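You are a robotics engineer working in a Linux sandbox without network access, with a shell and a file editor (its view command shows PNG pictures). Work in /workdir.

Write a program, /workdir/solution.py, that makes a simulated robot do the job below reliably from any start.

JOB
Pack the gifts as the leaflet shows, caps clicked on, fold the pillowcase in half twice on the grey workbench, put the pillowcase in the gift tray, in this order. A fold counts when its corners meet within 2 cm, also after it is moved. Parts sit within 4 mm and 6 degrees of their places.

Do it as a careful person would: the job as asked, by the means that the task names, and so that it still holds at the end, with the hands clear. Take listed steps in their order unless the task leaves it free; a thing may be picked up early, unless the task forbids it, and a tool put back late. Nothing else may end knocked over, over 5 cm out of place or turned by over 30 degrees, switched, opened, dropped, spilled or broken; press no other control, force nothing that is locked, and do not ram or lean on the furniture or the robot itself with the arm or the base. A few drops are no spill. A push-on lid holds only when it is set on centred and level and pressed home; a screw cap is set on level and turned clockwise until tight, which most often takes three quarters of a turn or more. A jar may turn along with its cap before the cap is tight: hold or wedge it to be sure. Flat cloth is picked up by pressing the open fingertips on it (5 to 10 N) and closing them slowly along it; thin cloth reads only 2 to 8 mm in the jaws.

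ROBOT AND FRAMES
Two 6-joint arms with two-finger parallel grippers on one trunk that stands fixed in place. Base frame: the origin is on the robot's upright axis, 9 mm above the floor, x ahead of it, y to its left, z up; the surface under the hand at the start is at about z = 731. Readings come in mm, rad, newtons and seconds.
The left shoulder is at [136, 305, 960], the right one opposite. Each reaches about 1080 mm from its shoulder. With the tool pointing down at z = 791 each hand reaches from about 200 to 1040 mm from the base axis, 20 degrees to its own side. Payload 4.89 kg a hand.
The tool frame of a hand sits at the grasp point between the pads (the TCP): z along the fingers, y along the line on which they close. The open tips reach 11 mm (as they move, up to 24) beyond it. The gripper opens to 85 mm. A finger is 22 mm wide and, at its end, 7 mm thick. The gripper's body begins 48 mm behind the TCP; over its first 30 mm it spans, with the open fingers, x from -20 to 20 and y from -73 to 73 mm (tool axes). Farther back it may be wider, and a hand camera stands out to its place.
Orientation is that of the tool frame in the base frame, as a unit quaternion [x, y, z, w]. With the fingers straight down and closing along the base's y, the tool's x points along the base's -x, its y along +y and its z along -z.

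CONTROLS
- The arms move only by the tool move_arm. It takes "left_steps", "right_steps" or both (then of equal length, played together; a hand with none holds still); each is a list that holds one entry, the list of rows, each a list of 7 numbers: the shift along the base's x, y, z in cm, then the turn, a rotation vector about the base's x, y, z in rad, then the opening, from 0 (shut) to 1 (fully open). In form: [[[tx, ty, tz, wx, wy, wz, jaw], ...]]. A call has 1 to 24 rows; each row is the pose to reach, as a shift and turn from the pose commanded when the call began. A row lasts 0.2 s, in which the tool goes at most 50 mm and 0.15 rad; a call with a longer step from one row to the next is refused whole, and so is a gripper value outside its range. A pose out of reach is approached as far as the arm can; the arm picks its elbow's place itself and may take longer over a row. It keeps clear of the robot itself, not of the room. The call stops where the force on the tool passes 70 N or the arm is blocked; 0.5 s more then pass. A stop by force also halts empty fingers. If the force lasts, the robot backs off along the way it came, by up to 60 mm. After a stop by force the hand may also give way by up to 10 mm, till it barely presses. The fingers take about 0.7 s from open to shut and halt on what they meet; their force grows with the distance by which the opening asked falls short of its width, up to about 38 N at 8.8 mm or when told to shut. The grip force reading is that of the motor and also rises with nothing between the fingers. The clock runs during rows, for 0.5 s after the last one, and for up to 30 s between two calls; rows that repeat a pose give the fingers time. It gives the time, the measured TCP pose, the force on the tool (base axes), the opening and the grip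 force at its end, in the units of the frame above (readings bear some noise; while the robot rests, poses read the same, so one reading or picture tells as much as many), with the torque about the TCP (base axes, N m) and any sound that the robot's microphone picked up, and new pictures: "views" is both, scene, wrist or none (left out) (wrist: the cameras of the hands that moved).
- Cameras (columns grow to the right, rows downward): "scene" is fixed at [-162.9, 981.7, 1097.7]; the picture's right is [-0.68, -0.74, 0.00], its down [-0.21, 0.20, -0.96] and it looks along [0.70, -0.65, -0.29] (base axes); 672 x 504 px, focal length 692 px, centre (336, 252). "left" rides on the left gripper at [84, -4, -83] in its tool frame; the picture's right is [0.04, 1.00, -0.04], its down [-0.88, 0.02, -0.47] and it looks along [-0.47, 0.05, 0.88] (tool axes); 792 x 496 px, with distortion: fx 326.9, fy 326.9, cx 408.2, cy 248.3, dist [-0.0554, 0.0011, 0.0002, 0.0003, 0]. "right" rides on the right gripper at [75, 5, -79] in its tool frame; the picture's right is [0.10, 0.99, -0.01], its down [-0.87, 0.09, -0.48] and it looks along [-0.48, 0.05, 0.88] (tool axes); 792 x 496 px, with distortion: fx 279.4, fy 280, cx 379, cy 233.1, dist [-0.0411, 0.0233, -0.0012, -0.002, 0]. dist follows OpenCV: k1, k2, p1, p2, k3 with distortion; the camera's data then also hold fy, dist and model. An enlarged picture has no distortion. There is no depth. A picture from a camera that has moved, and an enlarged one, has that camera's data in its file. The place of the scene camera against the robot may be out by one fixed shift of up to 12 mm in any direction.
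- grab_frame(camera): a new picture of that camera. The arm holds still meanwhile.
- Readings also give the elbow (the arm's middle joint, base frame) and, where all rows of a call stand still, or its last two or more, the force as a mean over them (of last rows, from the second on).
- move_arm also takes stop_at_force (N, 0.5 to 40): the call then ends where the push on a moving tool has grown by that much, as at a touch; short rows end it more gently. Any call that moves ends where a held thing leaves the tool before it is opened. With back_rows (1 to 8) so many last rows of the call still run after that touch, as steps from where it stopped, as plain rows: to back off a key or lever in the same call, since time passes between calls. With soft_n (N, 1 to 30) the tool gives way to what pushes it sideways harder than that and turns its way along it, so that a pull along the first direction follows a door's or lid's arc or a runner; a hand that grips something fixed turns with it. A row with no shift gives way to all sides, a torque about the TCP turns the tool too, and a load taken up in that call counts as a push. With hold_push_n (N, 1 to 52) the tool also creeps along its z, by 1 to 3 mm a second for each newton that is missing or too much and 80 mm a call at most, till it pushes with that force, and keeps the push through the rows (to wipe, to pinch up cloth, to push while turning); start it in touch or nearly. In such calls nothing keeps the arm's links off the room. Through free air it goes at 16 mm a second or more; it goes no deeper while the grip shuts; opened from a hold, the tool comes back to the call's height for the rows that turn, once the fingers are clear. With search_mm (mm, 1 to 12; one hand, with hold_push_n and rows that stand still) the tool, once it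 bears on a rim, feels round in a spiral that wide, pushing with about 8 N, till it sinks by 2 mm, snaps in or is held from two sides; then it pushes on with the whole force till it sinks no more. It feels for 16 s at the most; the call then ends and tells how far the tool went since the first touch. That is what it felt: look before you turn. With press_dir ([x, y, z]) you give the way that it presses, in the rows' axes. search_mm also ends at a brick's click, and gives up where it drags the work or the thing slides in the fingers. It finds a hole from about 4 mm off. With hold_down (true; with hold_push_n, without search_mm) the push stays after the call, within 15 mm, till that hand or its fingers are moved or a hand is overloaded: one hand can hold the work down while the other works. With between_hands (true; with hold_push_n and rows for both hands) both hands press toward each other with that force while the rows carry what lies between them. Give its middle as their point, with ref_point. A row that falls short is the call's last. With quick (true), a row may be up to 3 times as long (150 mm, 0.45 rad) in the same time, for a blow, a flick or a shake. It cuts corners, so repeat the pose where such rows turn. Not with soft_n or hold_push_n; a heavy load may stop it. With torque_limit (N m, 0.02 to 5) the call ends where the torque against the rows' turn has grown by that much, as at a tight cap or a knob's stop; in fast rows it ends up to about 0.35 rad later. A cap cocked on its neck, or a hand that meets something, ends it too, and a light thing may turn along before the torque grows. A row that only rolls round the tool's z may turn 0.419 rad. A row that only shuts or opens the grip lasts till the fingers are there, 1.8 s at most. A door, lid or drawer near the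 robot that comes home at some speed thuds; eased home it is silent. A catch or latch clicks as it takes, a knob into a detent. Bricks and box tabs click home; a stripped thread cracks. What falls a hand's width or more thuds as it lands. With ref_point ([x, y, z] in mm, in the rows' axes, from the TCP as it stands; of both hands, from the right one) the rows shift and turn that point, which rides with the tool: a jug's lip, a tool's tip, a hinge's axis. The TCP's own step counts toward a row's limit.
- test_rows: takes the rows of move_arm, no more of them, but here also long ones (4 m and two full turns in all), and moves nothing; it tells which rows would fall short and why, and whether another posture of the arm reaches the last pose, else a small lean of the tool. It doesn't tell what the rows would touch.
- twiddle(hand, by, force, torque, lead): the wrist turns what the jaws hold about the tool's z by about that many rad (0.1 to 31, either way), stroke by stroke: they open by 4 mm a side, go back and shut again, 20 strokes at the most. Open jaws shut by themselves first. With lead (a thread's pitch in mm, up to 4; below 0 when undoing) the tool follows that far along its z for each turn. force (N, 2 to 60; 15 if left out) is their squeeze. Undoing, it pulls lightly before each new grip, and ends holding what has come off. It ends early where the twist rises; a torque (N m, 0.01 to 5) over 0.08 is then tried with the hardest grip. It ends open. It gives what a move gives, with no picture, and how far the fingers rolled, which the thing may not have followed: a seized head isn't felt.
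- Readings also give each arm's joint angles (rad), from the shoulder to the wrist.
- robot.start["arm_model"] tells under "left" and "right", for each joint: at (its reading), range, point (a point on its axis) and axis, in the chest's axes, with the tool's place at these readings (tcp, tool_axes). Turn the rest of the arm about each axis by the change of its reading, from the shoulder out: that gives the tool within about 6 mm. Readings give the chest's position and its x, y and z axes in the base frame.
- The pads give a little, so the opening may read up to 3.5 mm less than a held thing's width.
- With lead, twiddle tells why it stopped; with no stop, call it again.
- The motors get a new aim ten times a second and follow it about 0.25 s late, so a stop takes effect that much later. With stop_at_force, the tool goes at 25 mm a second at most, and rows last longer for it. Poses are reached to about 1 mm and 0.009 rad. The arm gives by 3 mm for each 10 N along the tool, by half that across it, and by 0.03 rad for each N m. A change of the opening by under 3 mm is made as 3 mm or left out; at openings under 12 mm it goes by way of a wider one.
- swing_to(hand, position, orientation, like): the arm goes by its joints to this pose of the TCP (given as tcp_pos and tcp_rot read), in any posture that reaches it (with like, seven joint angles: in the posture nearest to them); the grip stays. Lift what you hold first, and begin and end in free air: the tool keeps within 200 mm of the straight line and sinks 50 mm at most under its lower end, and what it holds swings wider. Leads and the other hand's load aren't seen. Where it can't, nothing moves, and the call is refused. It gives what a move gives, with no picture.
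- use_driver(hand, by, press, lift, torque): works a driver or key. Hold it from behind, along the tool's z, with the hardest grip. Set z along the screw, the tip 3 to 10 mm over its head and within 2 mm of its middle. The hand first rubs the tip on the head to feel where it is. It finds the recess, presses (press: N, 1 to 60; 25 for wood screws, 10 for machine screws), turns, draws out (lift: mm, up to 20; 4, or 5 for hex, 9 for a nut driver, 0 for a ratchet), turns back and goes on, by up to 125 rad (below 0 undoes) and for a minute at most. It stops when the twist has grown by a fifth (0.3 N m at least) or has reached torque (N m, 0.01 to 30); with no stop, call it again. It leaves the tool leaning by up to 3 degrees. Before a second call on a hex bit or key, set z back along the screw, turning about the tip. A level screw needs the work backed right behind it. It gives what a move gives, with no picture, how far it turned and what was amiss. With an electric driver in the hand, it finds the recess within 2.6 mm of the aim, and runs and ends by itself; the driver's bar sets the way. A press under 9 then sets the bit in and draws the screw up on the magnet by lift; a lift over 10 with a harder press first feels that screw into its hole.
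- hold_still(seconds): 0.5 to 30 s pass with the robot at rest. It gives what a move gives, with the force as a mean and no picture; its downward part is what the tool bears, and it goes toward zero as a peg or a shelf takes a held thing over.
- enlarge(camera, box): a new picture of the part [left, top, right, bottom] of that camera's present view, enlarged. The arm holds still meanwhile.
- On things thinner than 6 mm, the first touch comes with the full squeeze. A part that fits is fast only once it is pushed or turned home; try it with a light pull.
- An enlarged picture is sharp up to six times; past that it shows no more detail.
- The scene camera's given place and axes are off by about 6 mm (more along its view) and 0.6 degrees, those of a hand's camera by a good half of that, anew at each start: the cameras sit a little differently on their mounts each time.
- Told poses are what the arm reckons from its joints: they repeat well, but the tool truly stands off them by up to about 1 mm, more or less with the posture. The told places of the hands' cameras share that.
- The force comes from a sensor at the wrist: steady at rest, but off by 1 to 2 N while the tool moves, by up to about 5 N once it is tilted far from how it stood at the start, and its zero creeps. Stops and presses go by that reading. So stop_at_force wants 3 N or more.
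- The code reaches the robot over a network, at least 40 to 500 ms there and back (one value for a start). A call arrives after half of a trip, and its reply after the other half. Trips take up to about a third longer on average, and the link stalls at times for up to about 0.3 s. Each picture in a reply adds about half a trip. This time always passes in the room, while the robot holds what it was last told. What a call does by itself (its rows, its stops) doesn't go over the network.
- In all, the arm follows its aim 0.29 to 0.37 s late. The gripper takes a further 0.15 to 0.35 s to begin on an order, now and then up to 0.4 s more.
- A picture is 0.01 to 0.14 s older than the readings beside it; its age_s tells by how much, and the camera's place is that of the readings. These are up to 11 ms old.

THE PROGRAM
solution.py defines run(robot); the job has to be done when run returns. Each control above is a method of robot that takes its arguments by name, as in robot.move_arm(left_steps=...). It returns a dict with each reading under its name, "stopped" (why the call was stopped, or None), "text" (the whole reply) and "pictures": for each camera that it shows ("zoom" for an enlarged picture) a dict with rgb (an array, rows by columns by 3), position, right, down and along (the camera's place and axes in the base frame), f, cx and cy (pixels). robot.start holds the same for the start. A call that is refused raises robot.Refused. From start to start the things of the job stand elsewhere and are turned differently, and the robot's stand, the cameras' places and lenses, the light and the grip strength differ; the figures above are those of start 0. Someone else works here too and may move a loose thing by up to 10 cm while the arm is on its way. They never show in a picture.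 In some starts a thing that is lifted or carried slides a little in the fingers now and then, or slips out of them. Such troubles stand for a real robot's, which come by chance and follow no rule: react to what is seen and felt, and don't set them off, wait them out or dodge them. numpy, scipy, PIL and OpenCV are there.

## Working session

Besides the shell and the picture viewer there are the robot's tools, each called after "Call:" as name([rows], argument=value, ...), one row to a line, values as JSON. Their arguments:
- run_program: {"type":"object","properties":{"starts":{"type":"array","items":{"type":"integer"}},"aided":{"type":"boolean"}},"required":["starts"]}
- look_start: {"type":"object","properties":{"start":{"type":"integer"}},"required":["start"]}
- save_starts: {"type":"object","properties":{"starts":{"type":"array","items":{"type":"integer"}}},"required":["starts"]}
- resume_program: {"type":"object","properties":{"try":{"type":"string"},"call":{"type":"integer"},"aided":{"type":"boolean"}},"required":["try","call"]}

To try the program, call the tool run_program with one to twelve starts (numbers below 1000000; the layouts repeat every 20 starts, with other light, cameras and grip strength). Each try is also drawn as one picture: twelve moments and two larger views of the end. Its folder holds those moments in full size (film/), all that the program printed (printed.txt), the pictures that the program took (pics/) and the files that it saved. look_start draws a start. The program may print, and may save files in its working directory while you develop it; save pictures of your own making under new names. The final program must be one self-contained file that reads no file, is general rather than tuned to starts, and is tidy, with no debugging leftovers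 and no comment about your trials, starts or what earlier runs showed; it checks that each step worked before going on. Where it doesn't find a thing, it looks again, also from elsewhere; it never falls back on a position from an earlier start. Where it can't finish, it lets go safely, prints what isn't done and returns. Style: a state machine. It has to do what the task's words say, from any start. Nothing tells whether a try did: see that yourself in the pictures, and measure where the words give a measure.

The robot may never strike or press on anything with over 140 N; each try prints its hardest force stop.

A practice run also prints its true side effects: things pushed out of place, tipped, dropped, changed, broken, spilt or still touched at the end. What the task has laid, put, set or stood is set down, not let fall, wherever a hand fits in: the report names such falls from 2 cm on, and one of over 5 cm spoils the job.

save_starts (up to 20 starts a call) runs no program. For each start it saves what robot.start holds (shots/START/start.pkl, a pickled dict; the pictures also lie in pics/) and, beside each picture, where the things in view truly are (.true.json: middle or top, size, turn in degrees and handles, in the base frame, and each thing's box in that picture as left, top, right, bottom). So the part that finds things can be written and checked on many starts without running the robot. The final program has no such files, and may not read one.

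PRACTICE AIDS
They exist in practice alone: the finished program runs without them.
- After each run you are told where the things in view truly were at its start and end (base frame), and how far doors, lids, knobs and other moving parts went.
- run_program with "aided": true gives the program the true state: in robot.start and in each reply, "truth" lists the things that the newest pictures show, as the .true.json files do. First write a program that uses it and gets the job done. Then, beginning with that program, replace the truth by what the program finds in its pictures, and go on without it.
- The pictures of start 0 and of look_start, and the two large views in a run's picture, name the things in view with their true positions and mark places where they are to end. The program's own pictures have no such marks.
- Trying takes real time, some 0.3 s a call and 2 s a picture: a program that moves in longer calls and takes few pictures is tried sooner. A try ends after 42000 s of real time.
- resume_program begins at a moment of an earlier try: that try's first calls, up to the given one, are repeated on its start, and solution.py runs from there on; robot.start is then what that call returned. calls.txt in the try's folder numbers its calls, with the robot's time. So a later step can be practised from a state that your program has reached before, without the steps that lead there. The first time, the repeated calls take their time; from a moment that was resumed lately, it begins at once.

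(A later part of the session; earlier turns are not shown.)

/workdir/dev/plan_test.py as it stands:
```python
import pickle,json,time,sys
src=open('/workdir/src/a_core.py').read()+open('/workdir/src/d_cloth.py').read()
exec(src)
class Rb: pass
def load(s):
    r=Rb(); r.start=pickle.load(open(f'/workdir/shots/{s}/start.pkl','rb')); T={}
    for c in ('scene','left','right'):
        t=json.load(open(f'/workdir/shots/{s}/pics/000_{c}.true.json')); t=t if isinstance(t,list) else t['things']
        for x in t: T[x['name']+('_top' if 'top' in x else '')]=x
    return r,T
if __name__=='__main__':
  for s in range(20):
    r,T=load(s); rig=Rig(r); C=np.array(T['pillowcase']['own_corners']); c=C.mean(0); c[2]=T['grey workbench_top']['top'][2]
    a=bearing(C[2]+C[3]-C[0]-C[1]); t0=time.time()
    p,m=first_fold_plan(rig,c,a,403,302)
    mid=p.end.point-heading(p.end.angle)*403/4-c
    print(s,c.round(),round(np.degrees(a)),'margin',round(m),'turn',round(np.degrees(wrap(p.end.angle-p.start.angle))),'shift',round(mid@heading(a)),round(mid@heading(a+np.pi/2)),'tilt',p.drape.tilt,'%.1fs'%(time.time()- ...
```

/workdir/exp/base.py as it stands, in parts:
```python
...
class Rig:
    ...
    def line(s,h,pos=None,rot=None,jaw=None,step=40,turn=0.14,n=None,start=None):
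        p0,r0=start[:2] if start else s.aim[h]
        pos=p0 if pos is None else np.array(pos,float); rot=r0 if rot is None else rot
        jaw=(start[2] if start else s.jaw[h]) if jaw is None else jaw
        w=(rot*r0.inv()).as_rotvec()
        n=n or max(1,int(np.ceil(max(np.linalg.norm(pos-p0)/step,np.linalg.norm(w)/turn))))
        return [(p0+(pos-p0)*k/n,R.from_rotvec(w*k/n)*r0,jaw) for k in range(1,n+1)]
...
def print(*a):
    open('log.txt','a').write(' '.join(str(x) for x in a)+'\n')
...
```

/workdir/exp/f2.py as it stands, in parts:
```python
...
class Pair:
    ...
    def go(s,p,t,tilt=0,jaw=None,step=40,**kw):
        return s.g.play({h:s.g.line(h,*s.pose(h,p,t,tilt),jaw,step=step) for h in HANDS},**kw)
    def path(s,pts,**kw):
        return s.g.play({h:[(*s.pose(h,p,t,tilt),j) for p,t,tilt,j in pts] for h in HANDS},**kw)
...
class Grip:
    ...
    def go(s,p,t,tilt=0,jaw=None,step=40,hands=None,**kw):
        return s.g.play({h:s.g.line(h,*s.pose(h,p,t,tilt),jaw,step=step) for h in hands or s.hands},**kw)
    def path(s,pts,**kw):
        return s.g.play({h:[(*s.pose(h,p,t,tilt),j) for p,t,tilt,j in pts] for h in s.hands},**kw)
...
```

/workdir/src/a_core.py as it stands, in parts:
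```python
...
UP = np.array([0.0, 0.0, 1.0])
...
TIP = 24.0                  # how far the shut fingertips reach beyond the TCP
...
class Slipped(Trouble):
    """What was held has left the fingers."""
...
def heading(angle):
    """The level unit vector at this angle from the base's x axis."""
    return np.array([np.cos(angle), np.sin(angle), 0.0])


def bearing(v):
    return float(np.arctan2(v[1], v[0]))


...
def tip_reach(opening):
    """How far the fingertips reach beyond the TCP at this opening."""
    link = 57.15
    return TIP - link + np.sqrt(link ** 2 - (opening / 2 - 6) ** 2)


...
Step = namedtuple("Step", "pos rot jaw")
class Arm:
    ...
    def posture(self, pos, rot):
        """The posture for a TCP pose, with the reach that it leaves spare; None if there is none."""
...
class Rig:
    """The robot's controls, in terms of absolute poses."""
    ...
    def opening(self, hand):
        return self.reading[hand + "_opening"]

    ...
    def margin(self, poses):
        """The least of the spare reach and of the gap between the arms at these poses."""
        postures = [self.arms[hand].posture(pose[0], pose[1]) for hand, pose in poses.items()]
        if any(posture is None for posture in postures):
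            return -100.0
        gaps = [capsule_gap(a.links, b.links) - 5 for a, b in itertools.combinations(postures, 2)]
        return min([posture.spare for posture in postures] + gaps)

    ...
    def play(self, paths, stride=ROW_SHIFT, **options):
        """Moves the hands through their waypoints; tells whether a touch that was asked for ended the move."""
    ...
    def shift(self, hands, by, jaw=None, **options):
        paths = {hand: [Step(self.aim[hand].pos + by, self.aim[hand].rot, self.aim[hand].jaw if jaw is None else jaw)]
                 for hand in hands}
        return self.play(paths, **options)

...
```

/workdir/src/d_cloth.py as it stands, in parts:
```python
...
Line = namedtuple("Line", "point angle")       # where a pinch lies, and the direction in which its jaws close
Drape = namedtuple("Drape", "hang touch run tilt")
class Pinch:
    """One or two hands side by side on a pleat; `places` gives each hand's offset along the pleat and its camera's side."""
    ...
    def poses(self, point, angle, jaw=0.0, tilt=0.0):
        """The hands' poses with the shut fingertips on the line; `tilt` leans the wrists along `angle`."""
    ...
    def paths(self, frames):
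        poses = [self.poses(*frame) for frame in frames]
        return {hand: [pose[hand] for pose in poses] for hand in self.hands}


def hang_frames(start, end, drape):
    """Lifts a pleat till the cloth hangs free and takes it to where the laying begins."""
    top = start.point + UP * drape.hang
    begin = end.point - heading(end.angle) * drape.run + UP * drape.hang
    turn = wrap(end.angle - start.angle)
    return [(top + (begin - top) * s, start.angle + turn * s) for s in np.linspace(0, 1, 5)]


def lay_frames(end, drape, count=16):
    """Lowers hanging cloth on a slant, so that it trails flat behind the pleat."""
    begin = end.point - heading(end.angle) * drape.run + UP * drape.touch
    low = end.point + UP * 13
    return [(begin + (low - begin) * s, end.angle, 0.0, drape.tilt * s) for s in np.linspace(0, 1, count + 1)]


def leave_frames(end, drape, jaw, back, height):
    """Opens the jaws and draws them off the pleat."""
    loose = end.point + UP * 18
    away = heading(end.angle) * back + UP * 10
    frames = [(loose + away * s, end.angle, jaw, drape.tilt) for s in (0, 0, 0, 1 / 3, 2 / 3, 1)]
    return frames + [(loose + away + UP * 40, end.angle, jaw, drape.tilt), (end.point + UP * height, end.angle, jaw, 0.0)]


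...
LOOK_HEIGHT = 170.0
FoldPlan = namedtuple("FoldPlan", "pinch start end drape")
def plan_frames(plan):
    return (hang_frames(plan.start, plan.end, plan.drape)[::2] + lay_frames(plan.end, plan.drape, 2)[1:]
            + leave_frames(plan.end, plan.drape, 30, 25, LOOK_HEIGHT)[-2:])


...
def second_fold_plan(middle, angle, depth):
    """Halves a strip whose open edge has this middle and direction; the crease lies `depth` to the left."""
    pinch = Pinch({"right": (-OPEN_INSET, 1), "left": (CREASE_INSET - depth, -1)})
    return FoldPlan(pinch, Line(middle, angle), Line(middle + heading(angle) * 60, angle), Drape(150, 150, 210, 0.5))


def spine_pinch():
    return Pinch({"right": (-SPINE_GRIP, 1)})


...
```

```bash
cd /workdir && cat exp/base.py exp/key.py exp/hf.py exp/f2.py exp/f3.py exp/c12.py; cat last.sh mont.py
```

```text
import time, pickle
import numpy as np, cv2
from scipy.spatial.transform import Rotation as R
np.set_printoptions(precision=1, suppress=True, linewidth=150)
HANDS=('left','right')
DOWN=R.from_quat([0,1,0,0])
Z=np.array([0,0,1.])
def down(yaw=0.0): return R.from_rotvec([0,0,yaw])*DOWN
def unit(v): v=np.asarray(v,float); return v/np.linalg.norm(v)
class Rig:
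    def __init__(s,robot):
        s.robot=robot; s.last=robot.start; s.truth={}; s.t0=time.time(); s.n=0
        s.take(robot.start,False)
        s.aim={h:s.pose(h) for h in HANDS}
        s.jaw={h:(0.0 if s.last[h+'_gripper_force']>10 else min(85.,s.last[h+'_opening'])) for h in HANDS}
    def take(s,r,count=True):
        s.n+=count
        if 'left_tcp_pos' in r: s.last=r
        for t in r.get('truth') or []:
            s.truth[t['name']+('_top' if 'top' in t else '')]=t
        return r
    def pose(s,h): return np.array(s.last[h+'_tcp_pos']),R.from_quat(s.last[h+'_tcp_rot'])
    def log(s,tag,hands=HANDS):
        r=s.last
        extra={k:v for k,v in r.items() if not k.startswith(('left','right','chest','stopped')) and k not in('text','pictures','truth','time_s','stopped','arm_model')}
        print(f"[{s.n}] {tag} t={r['time_s']} real={time.time()-s.t0:.0f}",*[f"{h[0]}:{r[h+'_tcp_pos']} F{r[h+'_contact_force']} o{r[h+'_opening']} g{r[h+'_gripper_force']}" for h in hands],(r['stopped'] or '')[:90],extra or '')
    def play(s,paths,views=None,**kw):
        n=max(len(p) for p in paths.values())
        paths={h:p+[p[-1]]*(n-len(p)) for h,p in paths.items()}
        out={h:[] for h in paths}; prev={h:(*s.aim[h],s.jaw[h]) for h in paths}
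        for k in range(n):
            m=max(len(s.line(h,*paths[h][k],step=48,turn=0.145,start=prev[h])) for h in paths)
            for h in paths:
                out[h]+=s.line(h,*paths[h][k],n=m,start=prev[h]); prev[h]=paths[h][k]
        paths=out; n=max(len(p) for p in paths.values())
        for a in range(0,n,24):
            args={}
            for h,p in paths.items():
                p=p+[p[-1]]*(n-len(p)); p0,r0=s.aim[h]
                args[h+'_steps']=[[[*((q-p0)/10).tolist(),*(r*r0.inv()).as_rotvec().tolist(),float(j/85)] for q,r,j in p[a:a+24]]]
            if views and a+24>=n: args['views']=views
            r=s.take(s.robot.move_arm(**args,**kw))
            for h,p in paths.items():
                q,ro,j=p[min(a+23,len(p)-1)]
                s.jaw[h]=j
                s.aim[h]=s.pose(h) if (r['stopped'] or 'hold_push_n' in kw or 'soft_n' in kw) else (q,ro)
            if r['stopped'] and 'stop_at_force' not in kw and 'search_mm' not in kw:
                s.log('STOP'); raise RuntimeError(r['stopped'][:100])
            if r['stopped']: break
        return r
    def line(s,h,pos=None,rot=None,jaw=None,step=40,turn=0.14,n=None,start=None):
        p0,r0=start[:2] if start else s.aim[h]
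        pos=p0 if pos is None else np.array(pos,float); rot=r0 if rot is None else rot
        jaw=(start[2] if start else s.jaw[h]) if jaw is None else jaw
        w=(rot*r0.inv()).as_rotvec()
        n=n or max(1,int(np.ceil(max(np.linalg.norm(pos-p0)/step,np.linalg.norm(w)/turn))))
        return [(p0+(pos-p0)*k/n,R.from_rotvec(w*k/n)*r0,jaw) for k in range(1,n+1)]
    def go(s,h,pos=None,rot=None,jaw=None,step=40,turn=0.14,n=None,**kw):
        return s.play({h:s.line(h,pos,rot,jaw,step,turn,n)},**kw)
    def shot(s,cam): return s.take(s.robot.grab_frame(camera=cam))['pictures'][cam]
    def zoom(s,cam,box): return s.take(s.robot.enlarge(camera=cam,box=[int(b) for b in box]))['pictures']['zoom']
    def scene_zoom(s,p,half):
        if not hasattr(s,'sc'): s.sc=s.robot.start['pictures'].get('scene') or s.shot('scene')
        c=s.sc; d=np.array(p)-c['position']; z=d@c['along']
        u=c['cx']+c['f']*(d@c['right'])/z; v=c['cy']+c['f']*(d@c['down'])/z; k=half*c['f']/z
        return s.zoom('scene',[max(0,u-k),max(0,v-k*.75),min(671,u+k),min(503,v+k*.75)])

def cloth_report(g,tag=''):
    t=g.truth['pillowcase']; c=np.array(t['own_corners'])
    d=lambda i,j: round(float(np.linalg.norm(c[i]-c[j])))
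    print('CLOTH',tag,c.astype(int).tolist(),'top',t['top_z'],'open',t['lies_open'],'d03',d(0,3),'d12',d(1,2),'d01',d(0,1),'d23',d(2,3),'d02',d(0,2),'d13',d(1,3))
def print(*a):
    open('log.txt','a').write(' '.join(str(x) for x in a)+'\n')
LAYOUT={0:(865,203),1:(812,-96),2:(688,-114),3:(732,-41),4:(751,16),5:(811,-63),6:(765,-158),7:(862,-156),8:(787,110),9:(850,-212),10:(778,-79),11:(862,142),12:(764,-238),13:(791,161),14:(868,172),15:(797,-1),16:(773,-71),17:(780,75),18:(720,-15),19:(753,52)}
def which(g):
    p=np.array(g.truth['grey workbench_top']['top'][:2]); return min(LAYOUT,key=lambda k:np.linalg.norm(p-LAYOUT[k]))
KEY={0: (349.1, 283.8), 1: (349.4, 322.8), 2: (310.8, 321.3), 3: (270.7, 274.2), 4: (298.0, 273.5), 5: (359.8, 322.4), 6: (309.2, 330.1), 7: (313.1, 303.5), 8: (262.8, 270.1), 9: (275.7, 285.2), 10: (296.9, 365.7), 11: (332.3, 269.4)}
def variant(robot):
    p=robot.start["pictures"]; return min(KEY,key=lambda k:abs(KEY[k][0]-p["left"]["f"])+abs(KEY[k][1]-p["right"]["f"]))
def tip(w): return 24-57.15*(1-np.sqrt(1-((w/2-6)/57.15)**2))
def pinch(g,hs,opening,mode,zt):
    if isinstance(mode,tuple):
        try:
            g.play({h:[(*g.aim[h],opening)]*6+[(*g.aim[h],j) for j in np.linspace(opening,0,mode[1]+1)[1:]] for h in hs},hold_push_n=mode[0]); g.log('pinch')
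        except g.robot.Refused as e:
            print('refused',e); pinch(g,hs,opening,mode[0]/2,zt)
    else:
        for h in hs:
            g.go(h,g.aim[h][0]-Z*20,step=1.5,stop_at_force=4); g.log('touch',[h])
        P={}
        for h in hs:
            p,r=g.aim[h]; p=p-Z*mode
            P[h]=[(p,r,opening)]*2
        g.play(P); g.log('press')
        P={}
        for h in hs:
            p,r=g.aim[h]
            P[h]=[(p+Z*(tip(j)-tip(opening)+0.02*k),r,j) for k,j in enumerate(np.linspace(opening,0,6)[1:])]
        g.play(P); g.log('pinch')
def yaw_of(v): return np.arctan2(v[1],v[0])
def rz(a): return R.from_rotvec([0,0,a])
def hangfold(g,c,u,half_span,drop,op,mode,zt,turn,c2,sgn,pics=False,extra=0,ratio=1.25):
    # u points from the right hand to the left hand
    S={'left':1,'right':-1}
    def pose(h,c,u,z,tilt=0):
        v=np.cross(u,Z)
        r=R.from_rotvec(u*tilt)*down(yaw_of(-u*S[h]))
        return (np.array([c[0],c[1],zt+z])+u*S[h]*half_span-r.apply([0,0,24]),r)
    g.play({h:g.line(h,*pose(h,c,u,110),op) for h in HANDS}); g.log('above')
    g.play({h:g.line(h,*pose(h,c,u,5)) for h in HANDS}); g.log('near')
    pinch(g,HANDS,op,mode,zt)
    g.play({h:g.line(h,*pose(h,c,u,40),step=15) for h in HANDS}); g.log('lift')
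    if pics: g.scene_zoom(np.r_[c[:2],zt+20],180); cloth_report(g,'lift')
    if min(g.last[h+'_opening'] for h in HANDS)<1: return False
    g.play({h:g.line(h,*pose(h,c,u,drop+5),step=25) for h in HANDS})
    u2=rz(turn).apply(u); d=np.cross(u2,Z)*sgn
    end=c2+d*drop/2; beg=end-d*drop*ratio
    T=np.linspace(0,1,9)[1:]
    g.play({h:[(*pose(h,c+(beg-c)*t,rz(turn*t).apply(u),drop+5),0) for t in T] for h in HANDS}); g.log('hang')
    if pics: g.scene_zoom(np.r_[beg[:2],zt+80],180); cloth_report(g,'hang')
    T=np.linspace(0,1,17)[1:]
    g.play({h:[(*pose(h,beg+(end-beg)*t,u2,drop+5+(12-drop-5)*t,0.5*t*sgn),0) for t in T] for h in HANDS}); g.log('laid')
    if pics: g.scene_zoom(np.r_[c2[:2],zt+20],180); cloth_report(g,'laid')
    g.play({h:g.line(h,g.aim[h][0]+Z*5,jaw=24) for h in HANDS})
    g.play({h:g.line(h,g.aim[h][0]+d*25+Z*10,step=10)+g.line(h,*pose(h,end,u2,200),start=(g.aim[h][0]+d*25+Z*10,g.aim[h][1],24)) for h in HANDS})
    g.scene_zoom(np.r_[c2[:2],zt],180); cloth_report(g,'done')
    return u2,d
def corners(g): return np.array(g.truth['pillowcase']['own_corners'])
def rep(g,tag,o,t,at=None,half=150):
    g.scene_zoom(o if at is None else at,half)
    C=corners(g); v=np.cross(Z,t); T=g.truth['pillowcase']
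    D=np.linalg.norm(C[:,None]-C[None],axis=2)
    print('CL',tag,' '.join('(%d %d %d)'%(round((c-o)@t),round((c-o)@v),round(c[2]-o[2])) for c in C),'top',round(T['top_z']-o[2]),'open',T['lies_open'],'d03 %d d12 %d max %d'%(D[0,3],D[1,2],D.max()))
class Pair:
    """two hands side by side; t = closing direction"""
    def __init__(s,g,t,span):
        s.g=g; s.span=span; v=np.cross(Z,t); s.S={'left':np.sign(v[1]),'right':-np.sign(v[1])}
    def pose(s,h,p,t,tilt=0):
        v=np.cross(Z,t); r=R.from_rotvec(-v*tilt)*down(yaw_of(-v*s.S[h]))   # tilt>0: tips point along +t
        return (p+v*s.S[h]*s.span/2-r.apply([0,0,24]),r)
    def go(s,p,t,tilt=0,jaw=None,step=40,**kw):
        return s.g.play({h:s.g.line(h,*s.pose(h,p,t,tilt),jaw,step=step) for h in HANDS},**kw)
    def path(s,pts,**kw):
        return s.g.play({h:[(*s.pose(h,p,t,tilt),j) for p,t,tilt,j in pts] for h in HANDS},**kw)
def seg(a,b,step):
    n=max(1,int(np.ceil(np.linalg.norm(b-a)/step))); return [a+(b-a)*k/n for k in range(1,n+1)]
def fold1(g,turn,skew=0):
    C=corners(g); zt=g.truth['grey workbench_top']['top'][2]
    nl,nr,fr,fl=C
    ex=unit((fl+fr-nl-nr)*[1,1,0]); ey=np.cross(Z,ex); c=C.mean(0)
    return hangfold(g,c,rz(np.radians(skew)).apply(ey),130,200,48,(8,1),zt,np.radians(turn)-yaw_of(ex),c-ex*20,-1),zt
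def strip(g,zt):
    C=corners(g); nl,nr,fr,fl=C
    A=(nl+fl)/2; B=(nr+fr)/2; A[2]=B[2]=zt
    if A[0]>B[0]: A,B=B,A
    cen=np.array(g.truth['pillowcase']['centre']); t=unit(A-B); d=np.cross(Z,t); d*=np.sign((cen-A)@d)
    return A,B,d   # near corner, far corner, toward crease
class Grip:
    """hands at offsets along d from the open edge line; t closing direction"""
    def __init__(s,g,t,d,offs):
        s.g=g; s.sg=np.sign(np.cross(Z,t)@d)
        if len(offs)==2:
            s.off=dict(zip(('right','left') if d[1]>0 else ('left','right'),offs)); s.out=dict(zip(s.off,(-1,1)))
        else:
            s.off={'right':offs[0]}; s.out={'right':-np.sign(d[1])}
        s.hands=list(s.off)
    def pose(s,h,p,t,tilt=0):
        v=np.cross(Z,t); d=v*s.sg; r=R.from_rotvec(-v*tilt)*down(yaw_of(-d*s.out[h]))
        return (p+d*s.off[h]-r.apply([0,0,24]),r)
    def go(s,p,t,tilt=0,jaw=None,step=40,hands=None,**kw):
        return s.g.play({h:s.g.line(h,*s.pose(h,p,t,tilt),jaw,step=step) for h in hands or s.hands},**kw)
    def path(s,pts,**kw):
        return s.g.play({h:[(*s.pose(h,p,t,tilt),j) for p,t,tilt,j in pts] for h in s.hands},**kw)
def jaws(g,hs): return [g.last[h+'_opening'] for h in hs]
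def hanglay(g,P,p,t,w,F,n,seq,tilt,drop,tag,ratio=1.4,low=14,fw=0,redo=True,hang=True):
    if len(P.hands)==1: g.go('left',[450,420,1050],down(0))
    P.go(p+Z*200,t); P.go(p+Z*100,t,jaw=w); P.go(p+Z*(tip(w)-24+14),t)
    if seq:
        for h in P.hands: pinch(g,[h],w,(F,n),p[2]); g.go(h,g.aim[h][0]+Z*(4+F*.4))
    else: pinch(g,P.hands,w,(F,n),p[2])
    J=[jaws(g,P.hands)]
    g.play({h:g.line(h,g.aim[h][0]+Z*(4+F*.4),step=10) for h in P.hands}); J.append(jaws(g,P.hands))
    for h in P.hands: g.aim[h]=g.pose(h)
    for _ in range(3*redo):
        bad=[h for h in P.hands if g.last[h+'_opening']>6]
        if not bad: break
        g.play({h:[(*g.aim[h],16),(*g.aim[h],0)] for h in bad}); J.append(jaws(g,P.hands))
    top=p+Z*drop; beg=top-t*(drop*ratio-fw); end=p+t*fw+Z*low
    P.path([(q,t,0,0) for q in seg(p+Z*10,top,25)+seg(top,beg,25)]); J.append(jaws(g,P.hands))
    print('CL',tag,'jaws',J)
    if hang: rep(g,tag+' hang',beg-Z*drop,t,beg-Z*drop/2)
    P.path([(beg+(end-beg)*s,t,-tilt*s,0) for s in np.linspace(0,1,17)[1:]])
    P.go(end+Z*5,t,-tilt,jaw=30); P.go(end+Z*15+t*25,t,-tilt,step=10); P.go(end+Z*200,t)
    rep(g,tag+' done',end-Z*low,t,end-t*50-Z*10); return end-Z*low
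def gather(g,P,p,t,w,F,n,pin=0):
    # pin: hand moves by pin*w/2 along t while closing
    P.go(p+Z*(tip(w)-24+12),t,jaw=w,step=25)
    g.play({h:[(*g.aim[h],w)]*5+[(g.aim[h][0]+t*pin*(w-j)/2,g.aim[h][1],j) for j in np.linspace(w,0,n+1)[1:]] for h in P.hands},hold_push_n=F); g.log('pinch')
    g.play({h:g.line(h,g.aim[h][0]+Z*(4+F*.4),step=10) for h in P.hands})
    for h in P.hands: g.aim[h]=g.pose(h)
    return jaws(g,P.hands)
def lay(g,P,p,t,drop,ratio,fw,tilt,low,tag):
    top=p+Z*drop; beg=top-t*(drop*ratio-fw); end=p+t*fw+Z*low
    P.path([(q,t,0,0) for q in seg(p+Z*10,top,25)+seg(top,beg,25)]); J=jaws(g,P.hands)
    P.path([(beg+(end-beg)*s,t,-tilt*s,0) for s in np.linspace(0,1,17)[1:]])
    P.path([(end+Z*5,t,-tilt,30)]*3+[(end+Z*(5+10*s)+t*25*s,t,-tilt,30) for s in (.33,.66,1)]+[(end+Z*200,t,0,30)])
    rep(g,tag+' done %s'%J,end-Z*low,t,end-t*50-Z*10); return end-Z*low
def fold2(g,zt,off,stages,F,n,offs,tilt=.5):
    A,B,d=strip(g,zt); t=unit(A-B); p=(A+B)/2+t*off
    P=Grip(g,t,d,offs); P.go(p+Z*200,t); P.go(p+Z*100,t,jaw=stages[0]); J=[]
    for w in stages:
        if w<0 and J[-1][0]<6: break
        if J: P.go(p+Z*10,t,jaw=abs(w))
        J.append(gather(g,P,p,t,abs(w),F,n if not J else 3))
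    print('CL f2 jaws',J)
    if len(J)>1: rep(g,'f2 pleat',p,t,half=110)
    return lay(g,P,p,t,150,1.4,60,tilt,14,'f2'),t,d
def carry(g,end,t,d,w,F,a,inset,pin,tilt,drop=140):
    C=corners(g).mean(0); spine=end+t*((C-end)@t+142); p=spine-t*(inset+w/2)
    p=p+d*((C-p)@d)
    P=Grip(g,t,d,(a,)); g.go('left',[450,420,1050],down(0))
    P.go(p+Z*200,t); P.go(p+Z*100,t,jaw=w)
    gather(g,P,p,t,w,F,4,pin); p=p+t*pin*w/2
    rep(g,'ca pinch',p,t,p+d*90)
    return lay(g,P,p,t,drop,1.3,0,tilt,14,'ca')
def run(robot):
    g=Rig(robot); k=variant(robot)
    V=[((-3,(75,-45,-45),6,6,(25,160)),(70,8,70,-8,-1,.5)),
       ((-7,(75,-45,-45),6,6,(25,160)),(70,8,70,-8,-1,0)),
       ((-3,(60,50,-45),6,4,(25,160)),(55,8,70,-8,-1,.5)),
       ((-3,(60,50,-45),10,4,(25,160)),(55,8,90,-8,-1,.5)),
       ((-3,(70,60,-45),6,6,(25,160)),(85,8,90,-8,-1,.5)),
       ((-3,(70,40,-45),6,6,(25,160)),(70,4,90,-8,-1,.8)),
       ((-3,(75,-45,-45),4,6,(25,160)),(70,8,50,-8,-1,.5)),
       ((-3,(80,-45,-45),6,10,(25,160)),(70,14,90,-8,-1,.5)),
       ((0,(75,-45,-45),6,6,(25,160)),(70,8,70,-8,0,.5)),
       ((-3,(75,-45,-45),6,6,(40,175)),(85,8,70,-20,-1,.5)),
       ((-3,(85,-45,-45),5,6,(25,160)),(60,8,80,-8,-.5,.8)),
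       ((-3,(50,50,50),8,3,(25,160)),(70,8,90,-8,-1,.5))][k]
    print('VAR',k,V)
    o,zt=fold1(g,-70)
    end,t,d=fold2(g,zt,*V[0])
    carry(g,end,t,d,*V[1])
#!/bin/bash
# usage: last.sh nruns cols scale [picgrep] [loggrep]
cd /workdir; date; fs=""
for d in $(ls -d runs/* | sort -V | tail -${1:-1}); do echo $d; tail -5 $d/printed.txt | cut -c1-300; cat $d/log.txt | grep -E "${5:-.}" | cut -c1-240; fs="$fs $(ls $d/pics/*.png | grep -v 000_ | grep -E "${4:-png}")"; done
python3 mont.py v/a.jpg ${2:-3} ${3:-0.6} $fs
import sys,cv2,numpy as np
def mont(files,out,cols=3,scale=1.0,label=True):
    ims=[]
    for f in files:
        im=cv2.imread(f) if isinstance(f,str) else f
        if scale!=1: im=cv2.resize(im,None,fx=scale,fy=scale,interpolation=cv2.INTER_AREA if scale<1 else cv2.INTER_CUBIC)
        if label and isinstance(f,str): cv2.putText(im,f[-34:],(3,14),0,0.45,(0,255,255),1)
        ims.append(im)
    h=max(i.shape[0] for i in ims);w=max(i.shape[1] for i in ims)
    rows=(len(ims)+cols-1)//cols
    M=np.zeros((rows*h,cols*w,3),np.uint8)
    for k,i in enumerate(ims):
        M[k//cols*h:k//cols*h+i.shape[0],k%cols*w:k%cols*w+i.shape[1]]=i
    cv2.imwrite(out,M)
if __name__=='__main__':
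    mont(sys.argv[4:],sys.argv[1],int(sys.argv[2]),float(sys.argv[3]))
```

Call:
look_start(start=0)

```text
time_s: 0.0
left_tcp_pos: [417.6, 493.2, 1042.7]
left_tcp_rot: [0.0, 1.0, -0.001, 0.0]
left_contact_force: [0.0, 0.0, 0.0]
left_wrist_torque: [0.0, 0.0, 0.0]
left_opening: 85.0
left_gripper_force: 0.1
left_joint angles: [-0.579, -0.349, 0.0, 2.11, 1.761, 1.569, -0.579]
left_elbow: [-58.2, 335.0, 1359.0]
right_tcp_pos: [472.6, 42.4, 1004.4]
right_tcp_rot: [0.001, 1.0, 0.0, 0.001]
right_contact_force: [0.0, 0.0, 0.0]
right_wrist_torque: [0.0, 0.0, 0.0]
right_opening: 85.0
right_gripper_force: 0.2
right_joint angles: [0.625, 0.314, 0.0, 1.564, 1.878, 1.571, 0.625]
right_elbow: [162.1, -338.0, 1363.9]
chest position: [-0.0, 0.2, 960.1]
chest axes: [[1.0, -0.0005, 0.0], [0.0005, 1.0, 0.0], [0.0, 0.0, 1.0]]
pictures: runs/019_start0/pics/000_scene.png, runs/019_start0/pics/000_right.png, runs/019_start0/pics/000_left.png
```

```bash
cd /workdir && ls start0/pics shots/0 shots/0/pics && python3 -c "
import json
for c in ('scene','left','right'):
    t=json.load(open(f'shots/0/pics/000_{c}.true.json'))
    print(c)
    t=t if isinstance(t,list) else t['things']
    for x in t: print('  ',json.dumps(x)[:600])
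"
```

```text
shots/0:
pics
start.pkl

shots/0/pics:
000_left.json
000_left.png
000_left.true.json
000_right.json
000_right.png
000_right.true.json
000_scene.json
000_scene.png
000_scene.true.json

start0/pics:
000_left.json
000_left.png
000_right.json
000_right.png
000_scene.json
000_scene.png
scene
   {"name": "pillow mist bottle", "centre": [692.0, 629.0, 791.0], "size": [37.0, 37.0, 104.0], "yaw": -49.0, "tilt": 0, "foot_top_z": [739.0, 843.0], "box": [69, 246, 104, 326]}
   {"name": "sleep balm jar", "centre": [500.0, 507.0, 761.0], "size": [49.0, 49.0, 45.0], "yaw": 4.0, "tilt": 0, "foot_top_z": [739.0, 784.0], "box": [226, 300, 266, 346]}
   {"name": "lavender oil bottle", "centre": [606.0, 560.0, 779.0], "size": [31.0, 31.0, 80.0], "yaw": 139.0, "tilt": 0, "foot_top_z": [739.0, 819.0], "box": [152, 267, 179, 330]}
   {"name": "white spray cap", "centre": [718.0, 522.0, 753.0], "size": [25.0, 25.0, 28.0], "yaw": -111.0, "tilt": 0, "foot_top_z": [739.0, 767.0], "box": [142, 277, 157, 300]}
   {"name": "balm lid", "centre": [599.0, 443.0, 747.0], "size": [49.0, 49.0, 16.0], "yaw": 126.0, "tilt": 0, "foot_top_z": [739.0, 755.0], "box": [225, 289, 260, 310]}
   {"name": "pillowcase", "centre": [688.0, 191.0, 731.0], "corners": [[914.0, 90.0, 733.0], [846.0, 383.0, 732.0], [452.0, 298.0, 732.0], [520.0, 4.0, 732.0]], "top_z": 733.0, "own_corners": [[452.0, 298.0, 732.0], [520.0, 4.0, 732.0], [914.0, 90.0, 733.0], [846.0, 383.0, 732.0]], "lies_open": 1.0, "box": [188, 225, 472, 311]}
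   {"name": "grey workbench", "top": [865.0, 203.0, 731.0], "size": [1190.0, 800.0], "yaw": -76.0}
   {"name": "gift tray", "top": [715.0, -178.0, 735.0], "size": [214.0, 247.0], "yaw": -76.0}
   {"name": "small gift board", "centre": [616.0, 522.0, 735.0], "size": [140.0, 265.0, 8.0], "yaw": -65.0, "tilt": 0, "foot_top_z": [731.0, 739.0], "box": [77, 289, 297, 357]}
left
   {"name": "pillow mist bottle", "centre": [692.0, 629.0, 791.0], "size": [37.0, 37.0, 104.0], "yaw": -49.0, "tilt": 0, "foot_top_z": [739.0, 843.0], "box": [472, 326, 510, 394]}
   {"name": "sleep balm jar", "centre": [500.0, 507.0, 761.0], "size": [49.0, 49.0, 45.0], "yaw": 4.0, "tilt": 0, "foot_top_z": [739.0, 784.0], "box": [391, 202, 434, 251]}
   {"name": "lavender oil bottle", "centre": [606.0, 560.0, 779.0], "size": [31.0, 31.0, 80.0], "yaw": 139.0, "tilt": 0, "foot_top_z": [739.0, 819.0], "box": [435, 282, 462, 334]}
   {"name": "white spray cap", "centre": [718.0, 522.0, 753.0], "size": [25.0, 25.0, 28.0], "yaw": -111.0, "tilt": 0, "foot_top_z": [739.0, 767.0], "box": [407, 342, 424, 366]}
   {"name": "balm lid", "centre": [599.0, 443.0, 747.0], "size": [49.0, 49.0, 16.0], "yaw": 126.0, "tilt": 0, "foot_top_z": [739.0, 755.0], "box": [343, 269, 380, 305]}
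   {"name": "pillowcase", "centre": [688.0, 191.0, 731.0], "corners": [[914.0, 90.0, 733.0], [846.0, 383.0, 732.0], [452.0, 298.0, 732.0], [520.0, 4.0, 732.0]], "top_z": 733.0, "own_corners": [[452.0, 298.0, 732.0], [520.0, 4.0, 732.0], [914.0, 90.0, 733.0], [846.0, 383.0, 732.0]], "lies_open": 1.0, "box": [38, 177, 334, 420]}
   {"name": "grey workbench", "top": [865.0, 203.0, 731.0], "size": [1190.0, 800.0], "yaw": -76.0}
   {"name": "gift tray", "top": [715.0, -178.0, 735.0], "size": [214.0, 247.0], "yaw": -76.0}
   {"name": "small gift board", "centre": [616.0, 522.0, 735.0], "size": [140.0, 265.0, 8.0], "yaw": -65.0, "tilt": 0, "foot_top_z": [731.0, 739.0], "box": [330, 193, 485, 367]}
right
   {"name": "pillow mist bottle", "centre": [692.0, 629.0, 791.0], "size": [37.0, 37.0, 104.0], "yaw": -49.0, "tilt": 0, "foot_top_z": [739.0, 843.0], "box": [682, 307, 789, 377]}
   {"name": "sleep balm jar", "centre": [500.0, 507.0, 761.0], "size": [49.0, 49.0, 45.0], "yaw": 4.0, "tilt": 0, "foot_top_z": [739.0, 784.0], "box": [683, 188, 768, 234]}
   {"name": "lavender oil bottle", "centre": [606.0, 560.0, 779.0], "size": [31.0, 31.0, 80.0], "yaw": 139.0, "tilt": 0, "foot_top_z": [739.0, 819.0], "box": [678, 263, 764, 313]}
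   {"name": "white spray cap", "centre": [718.0, 522.0, 753.0], "size": [25.0, 25.0, 28.0], "yaw": -111.0, "tilt": 0, "foot_top_z": [739.0, 767.0], "box": [618, 315, 647, 337]}
   {"name": "balm lid", "centre": [599.0, 443.0, 747.0], "size": [49.0, 49.0, 16.0], "yaw": 126.0, "tilt": 0, "foot_top_z": [739.0, 755.0], "box": [602, 247, 645, 280]}
   {"name": "pillowcase", "centre": [688.0, 191.0, 731.0], "corners": [[914.0, 90.0, 733.0], [846.0, 383.0, 732.0], [452.0, 298.0, 732.0], [520.0, 4.0, 732.0]], "top_z": 733.0, "own_corners": [[452.0, 298.0, 732.0], [520.0, 4.0, 732.0], [914.0, 90.0, 733.0], [846.0, 383.0, 732.0]], "lies_open": 1.0, "box": [334, 153, 570, 376]}
   {"name": "grey workbench", "top": [865.0, 203.0, 731.0], "size": [1190.0, 800.0], "yaw": -76.0}
   {"name": "gift tray", "top": [715.0, -178.0, 735.0], "size": [214.0, 247.0], "yaw": -76.0}
   {"name": "small gift board", "centre": [616.0, 522.0, 735.0], "size": [140.0, 265.0, 8.0], "yaw": -65.0, "tilt": 0, "foot_top_z": [731.0, 739.0], "box": [606, 181, 738, 340]}
```

```bash
cd /workdir && python3 mont.py v/a.jpg 2 1 runs/019_start0/pics/000_scene.png runs/019_start0/pics/000_right.png runs/019_start0/pics/000_left.png shots/0/pics/000_right.png
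```

```text
(no output)
```

View /workdir/v/a.jpg

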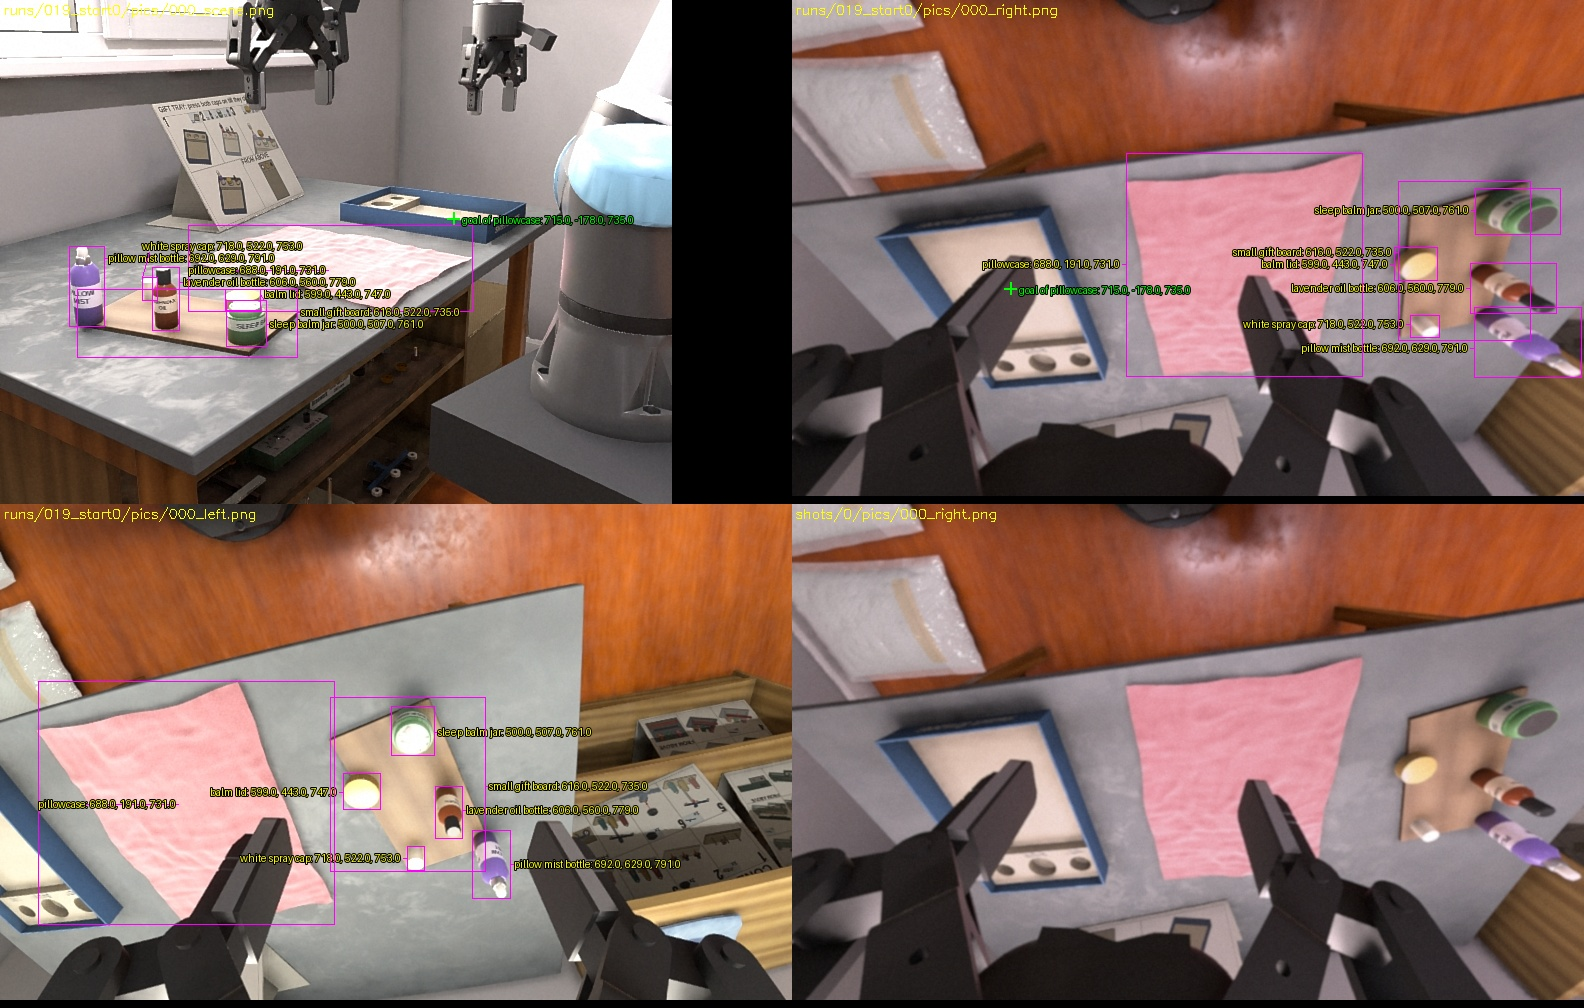

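```bash
cd /workdir && cat > dev/plan_dbg.py <<'EOF'
import sys; sys.path.insert(0,'dev')
from plan_test import *
for s in (0,7,9,11,14):
    r,T=load(s); rig=Rig(r); C=np.array(T['pillowcase']['own_corners']); c=C.mean(0); c[2]=T['grey workbench_top']['top'][2]
    a=bearing(C[2]+C[3]-C[0]-C[1])
    print(s,c.round(),round(np.degrees(a)))
    ahead,left=heading(a),heading(a+np.pi/2); depth=201.5; span=130
    for way in (-1,1):
      for turn in np.radians([50,66,82]):
        end_angle=a+np.pi/2+way*(turn-np.pi/2); crease=heading(end_angle); middle=c-ahead*35-left*30
        pinch=Pinch({"left":(way*span,way),"right":(-way*span,-way)})
        plan=FoldPlan(pinch,Line(c,a+(1-way)*np.pi/2),Line(middle+crease*depth/2,end_angle),Drape(depth+4,depth+4,depth*1.25,.5))
        second=second_fold_plan(middle-crease*depth/2,end_angle+np.pi/2,depth)
        third=FoldPlan(spine_pinch(),second.end,second.end,Drape(190,125,150,.5))
        out=[]
        for st in (plan,second,third):
            o=[]
            for f in plan_frames(st):
                P=st.pinch.poses(*f)
                ps={h:rig.arms[h].posture(p.pos,p.rot) for h,p in P.items()}
                o.append('/'.join('X' if p is None else str(int(p.spare)) for p in ps.values())+(':%d'%rig.margin(P) if all(ps.values()) else ''))
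            out.append(' '.join(o))
        print('  ',way,round(np.degrees(turn)),'\n        '.join(out))
EOF
python3 dev/plan_dbg.py | head -60
```

```text
0 [683. 194. 731.] 12
   -1 50 271/75:75 166/118:118 54/143:54 252/220:109 196/230:94 183/221:90 229/203:102
        62/312:31 X/289 X/258 98/323:32 260/308:26 284/309:24 114/315:28
        117:117 46:46 X 139:139 272:272 297:297 124:124
   -1 66 271/75:75 159/149:143 41/189:41 176/205:88 107/155:74 93/139:72 149/172:81
        81/304:49 8/262:8 X/214 118/326:49 283/259:49 309/253:49 134/305:49
        124:124 52:52 X 145:145 277:277 303:303 130:130
   -1 82 271/75:75 156/177:131 39/224:39 102/180:73 24/78:24 10/55:10 75/132:69
        100/292:50 30/235:30 X/174 136/332:50 290/224:50 313/208:50 149/303:50
        125:125 58:58 X 147:147 267:267 289:289 131:131
   1 50 271/75:75 280/107:107 272/138:101 269/X 336/X 315/X 282/X
        140/240:32 112/168:36 79/96:39 165/282:32 208/225:23 207/200:21 152/289:28
        99:99 78:78 51:51 127:127 157:157 157:157 105:105
   1 66 271/75:75 293/77:77 291/86:80 257/X 259/X 265/X 249/X
        131/259:49 85/186:49 34/113:34 161/302:49 250/205:49 259/179:49 159/308:49
        112:112 72:72 27:27 138:138 204:204 212:212 118:118
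   1 82 271/75:75 306/44:44 240/33:33 260/X 190/X 187/X 230/X
        117/276:50 57/209:50 X/140 151/319:50 278/205:50 296/182:50 158/310:50
        120:120 65:65 7:7 145:145 242:242 258:258 127:127
7 [692. -95. 743.] -10
   -1 50 119/233:119 13/277:13 X/302 100/276:100 216/313:99 207/323:96 132/281:103
        225/163:35 153/135:38 80/101:41 268/190:35 237/234:27 211/232:24 273/174:31
        271:271 201:201 130:130 306:306 230:230 204:204 279:279
   -1 66 119/233:119 7/302:7 X/258 65/295:65 126/283:78 116/259:76 88/307:82
        243/154:50 172/108:50 99/58:50 288/187:50 218/278:49 192/285:49 292/181:50
        275:275 207:207 137:137 311:311 230:230 205:205 284:284
   -1 82 119/233:119 5/273:5 X/222 33/324:33 40/207:40 29/179:29 45/266:45
        262/141:50 195/80:50 127/18:18 305/177:50 218/307:50 197/323:50 305/180:50
        274:274 213:213 150:150 311:311 248:248 228:228 283:283
   1 50 119/233:119 188/267:148 211/222:100 227/162:118 176/X 156/X 194/96:96
        297/87:31 275/16:16 246/X 328/126:31 323/290:25 326/303:23 300/138:28
        245:245 232:232 211:211 286:286 301:301 293:293 253:253
   1 66 119/233:119 177/239:132 166/139:79 243/138:97 253/X 240/X 226/77:77
        290/106:49 249/33:33 203/X 327/145:49 275/313:49 268/337:49 309/158:49
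        259:259 226:226 188:188 299:299 324:324 318:318 267:267
   1 82 119/233:119 164/208:118 114/62:62 247/121:80 321/X 317/X 245/67:67
        277/124:50 221/55:50 162/X 319/163:50 238/319:50 223/334:50 311/172:50
        269:269 220:220 167:167 307:307 281:281 267:267 277:277
9 [ 686. -136.  744.] -16
   -1 50 93/258:93 X/303 X/276 74/254:74 205/303:96 196/314:93 105/263:100
        249/142:38 177/111:41 105/74:43 294/170:38 209/223:30 183/223:28 297/157:34
        292:292 223:223 152:152 330:330 204:204 178:178 301:301
   -1 66 93/258:93 X/273 X/228 39/275:39 115/292:76 105/267:74 61/303:61
        268/133:50 197/84:50 125/31:31 314/166:50 193/264:50 167/273:50 310/162:50
        296:296 229:229 160:160 334:334 208:208 183:183 305:305
   -1 82 93/258:93 X/244 X/194 8/306:8 29/217:29 19/188:19 19/280:19
        286/119:50 221/57:50 154/X 331/155:50 196/290:50 175/307:50 297/160:50
        294:294 235:235 173:173 334:334 229:229 209:209 303:303
   1 50 93/258:93 168/292:150 200/229:102 204/189:120 143/20:20 123/X 169/121:121
        315/65:27 301/X 274/X 312/103:27 309/264:21 313/287:19 306/115:23
        264:264 254:254 236:236 307:307 315:315 306:306 272:272
   1 66 93/258:93 158/266:134 156/145:80 222/163:99 221/11:11 207/X 202/101:101
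        312/83:48 274/10:10 230/X 313/122:48 258/290:48 254/315:47 295/136:48
        277:277 248:248 212:212 320:320 309:309 305:305 286:286
   1 82 93/258:93 146/235:120 105/69:69 228/145:81 291/18:18 286/X 224/90:84
        301/102:50 247/31:31 189/X 322/140:50 219/299:50 206/322:50 291/151:50
        288:288 242:242 191:191 329:329 264:264 252:252 297:297
11 [680. 135. 731.] 12
   -1 50 260/110:110 152/151:151 37/174:37 246/262:116 228/279:102 216/271:99 254/246:109
        100/291:26 29/273:29 X/247 137/318:27 293/332:20 287/324:18 150/292:23
```

```bash
cd /workdir && python3 - <<'EOF'
s=open('src/d_cloth.py').read()
s=s.replace('''    return [(top + (begin - top) * s, start.angle + turn * s) for s in np.linspace(0, 1, 5)]''',
'''    return [(top + (begin - top) * s, start.angle + turn * s, 0.0, drape.tilt * s) for s in np.linspace(0, 1, 5)]''')
s=s.replace('''end.angle, 0.0, drape.tilt * s) for s in np.linspace(0, 1, count + 1)]''','''end.angle, 0.0, drape.tilt) for s in np.linspace(0, 1, count + 1)]''')
s+='''

def gather(rig, pinch, line, opening, push, rows, drag=0.0):
    """Presses the open fingertips on the cloth and closes them along it, the hands moving on by `drag`."""
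    start = pinch.poses(line.point + UP * (tip_reach(opening) - TIP + 12), line.angle, opening)
    rig.play({hand: [step] for hand, step in start.items()}, stride=25)
    shares = np.arange(1, rows + 1) / rows
    rig.play({hand: [step] * 5 + [Step(step.pos + heading(line.angle) * drag * s, step.rot, opening * (1 - s)) for s in shares]
              for hand, step in start.items()}, hold_push_n=push)
    rig.shift(pinch.hands, UP * (4 + 0.4 * push))


def drape_cloth(rig, plan):
    """Lifts the pinched cloth, lays it down where the plan ends and lets go."""
    rig.play(plan.pinch.paths(hang_frames(plan.start, plan.end, plan.drape)), stride=25)
    if min(rig.opening(hand) for hand in plan.pinch.hands) < 1:
        raise Slipped("the pillowcase is not in the fingers")
    rig.play(plan.pinch.paths(lay_frames(plan.end, plan.drape)), stride=25)
    rig.play(plan.pinch.paths(leave_frames(plan.end, plan.drape, 28, 25, LOOK_HEIGHT)))
'''
open('src/d_cloth.py','w').write(s)
EOF
python3 dev/plan_test.py
```

```text
0 [683. 194. 731.] 12 margin 45 turn -66 shift -20 -30 tilt 0.5 0.0s
1 [634. -62. 731.] -1 margin 45 turn -66 shift -20 -30 tilt 0.5 0.0s
2 [514. -59. 739.] -8 margin 45 turn -66 shift -20 -30 tilt 0.5 0.0s
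3 [554.  -9. 736.] -1 margin 45 turn -66 shift -20 -30 tilt 0.5 0.0s
4 [572.  46. 738.] 0 margin 45 turn -66 shift -20 -30 tilt 0.5 0.0s
5 [639.  -6. 748.] -9 margin 45 turn -66 shift -20 -30 tilt 0.5 0.0s
6 [596. -90. 731.] -12 margin 45 turn -66 shift -20 -30 tilt 0.5 0.0s
7 [692. -95. 743.] -10 margin 42 turn 82 shift -35 -90 tilt 0.35 0.3s
8 [607. 134. 750.] 2 margin 45 turn -66 shift -20 -30 tilt 0.5 0.0s
9 [ 686. -136.  744.] -16 margin 45 turn 82 shift -20 -90 tilt 0.35 0.3s
10 [606. -22. 740.] -9 margin 45 turn -66 shift -20 -30 tilt 0.5 0.0s
11 [680. 135. 731.] 12 margin 45 turn -66 shift -20 -30 tilt 0.5 0.0s
12 [ 598. -163.  740.] -15 margin 45 turn 66 shift -20 -30 tilt 0.5 0.1s
13 [610. 150. 733.] 13 margin 45 turn -66 shift -20 -30 tilt 0.5 0.0s
14 [686. 163. 750.] 12 margin 45 turn -66 shift -20 -30 tilt 0.5 0.0s
15 [623.  51. 731.] -7 margin 45 turn -66 shift -20 -30 tilt 0.5 0.0s
16 [603.  -7. 749.] -11 margin 45 turn -66 shift -20 -30 tilt 0.5 0.0s
17 [598.  82. 735.] 7 margin 45 turn -66 shift -20 -30 tilt 0.5 0.0s
18 [540.  16. 737.] 0 margin 45 turn -66 shift -20 -30 tilt 0.5 0.0s
19 [572.  70. 730.] 4 margin 45 turn -66 shift -20 -30 tilt 0.5 0.0s
```

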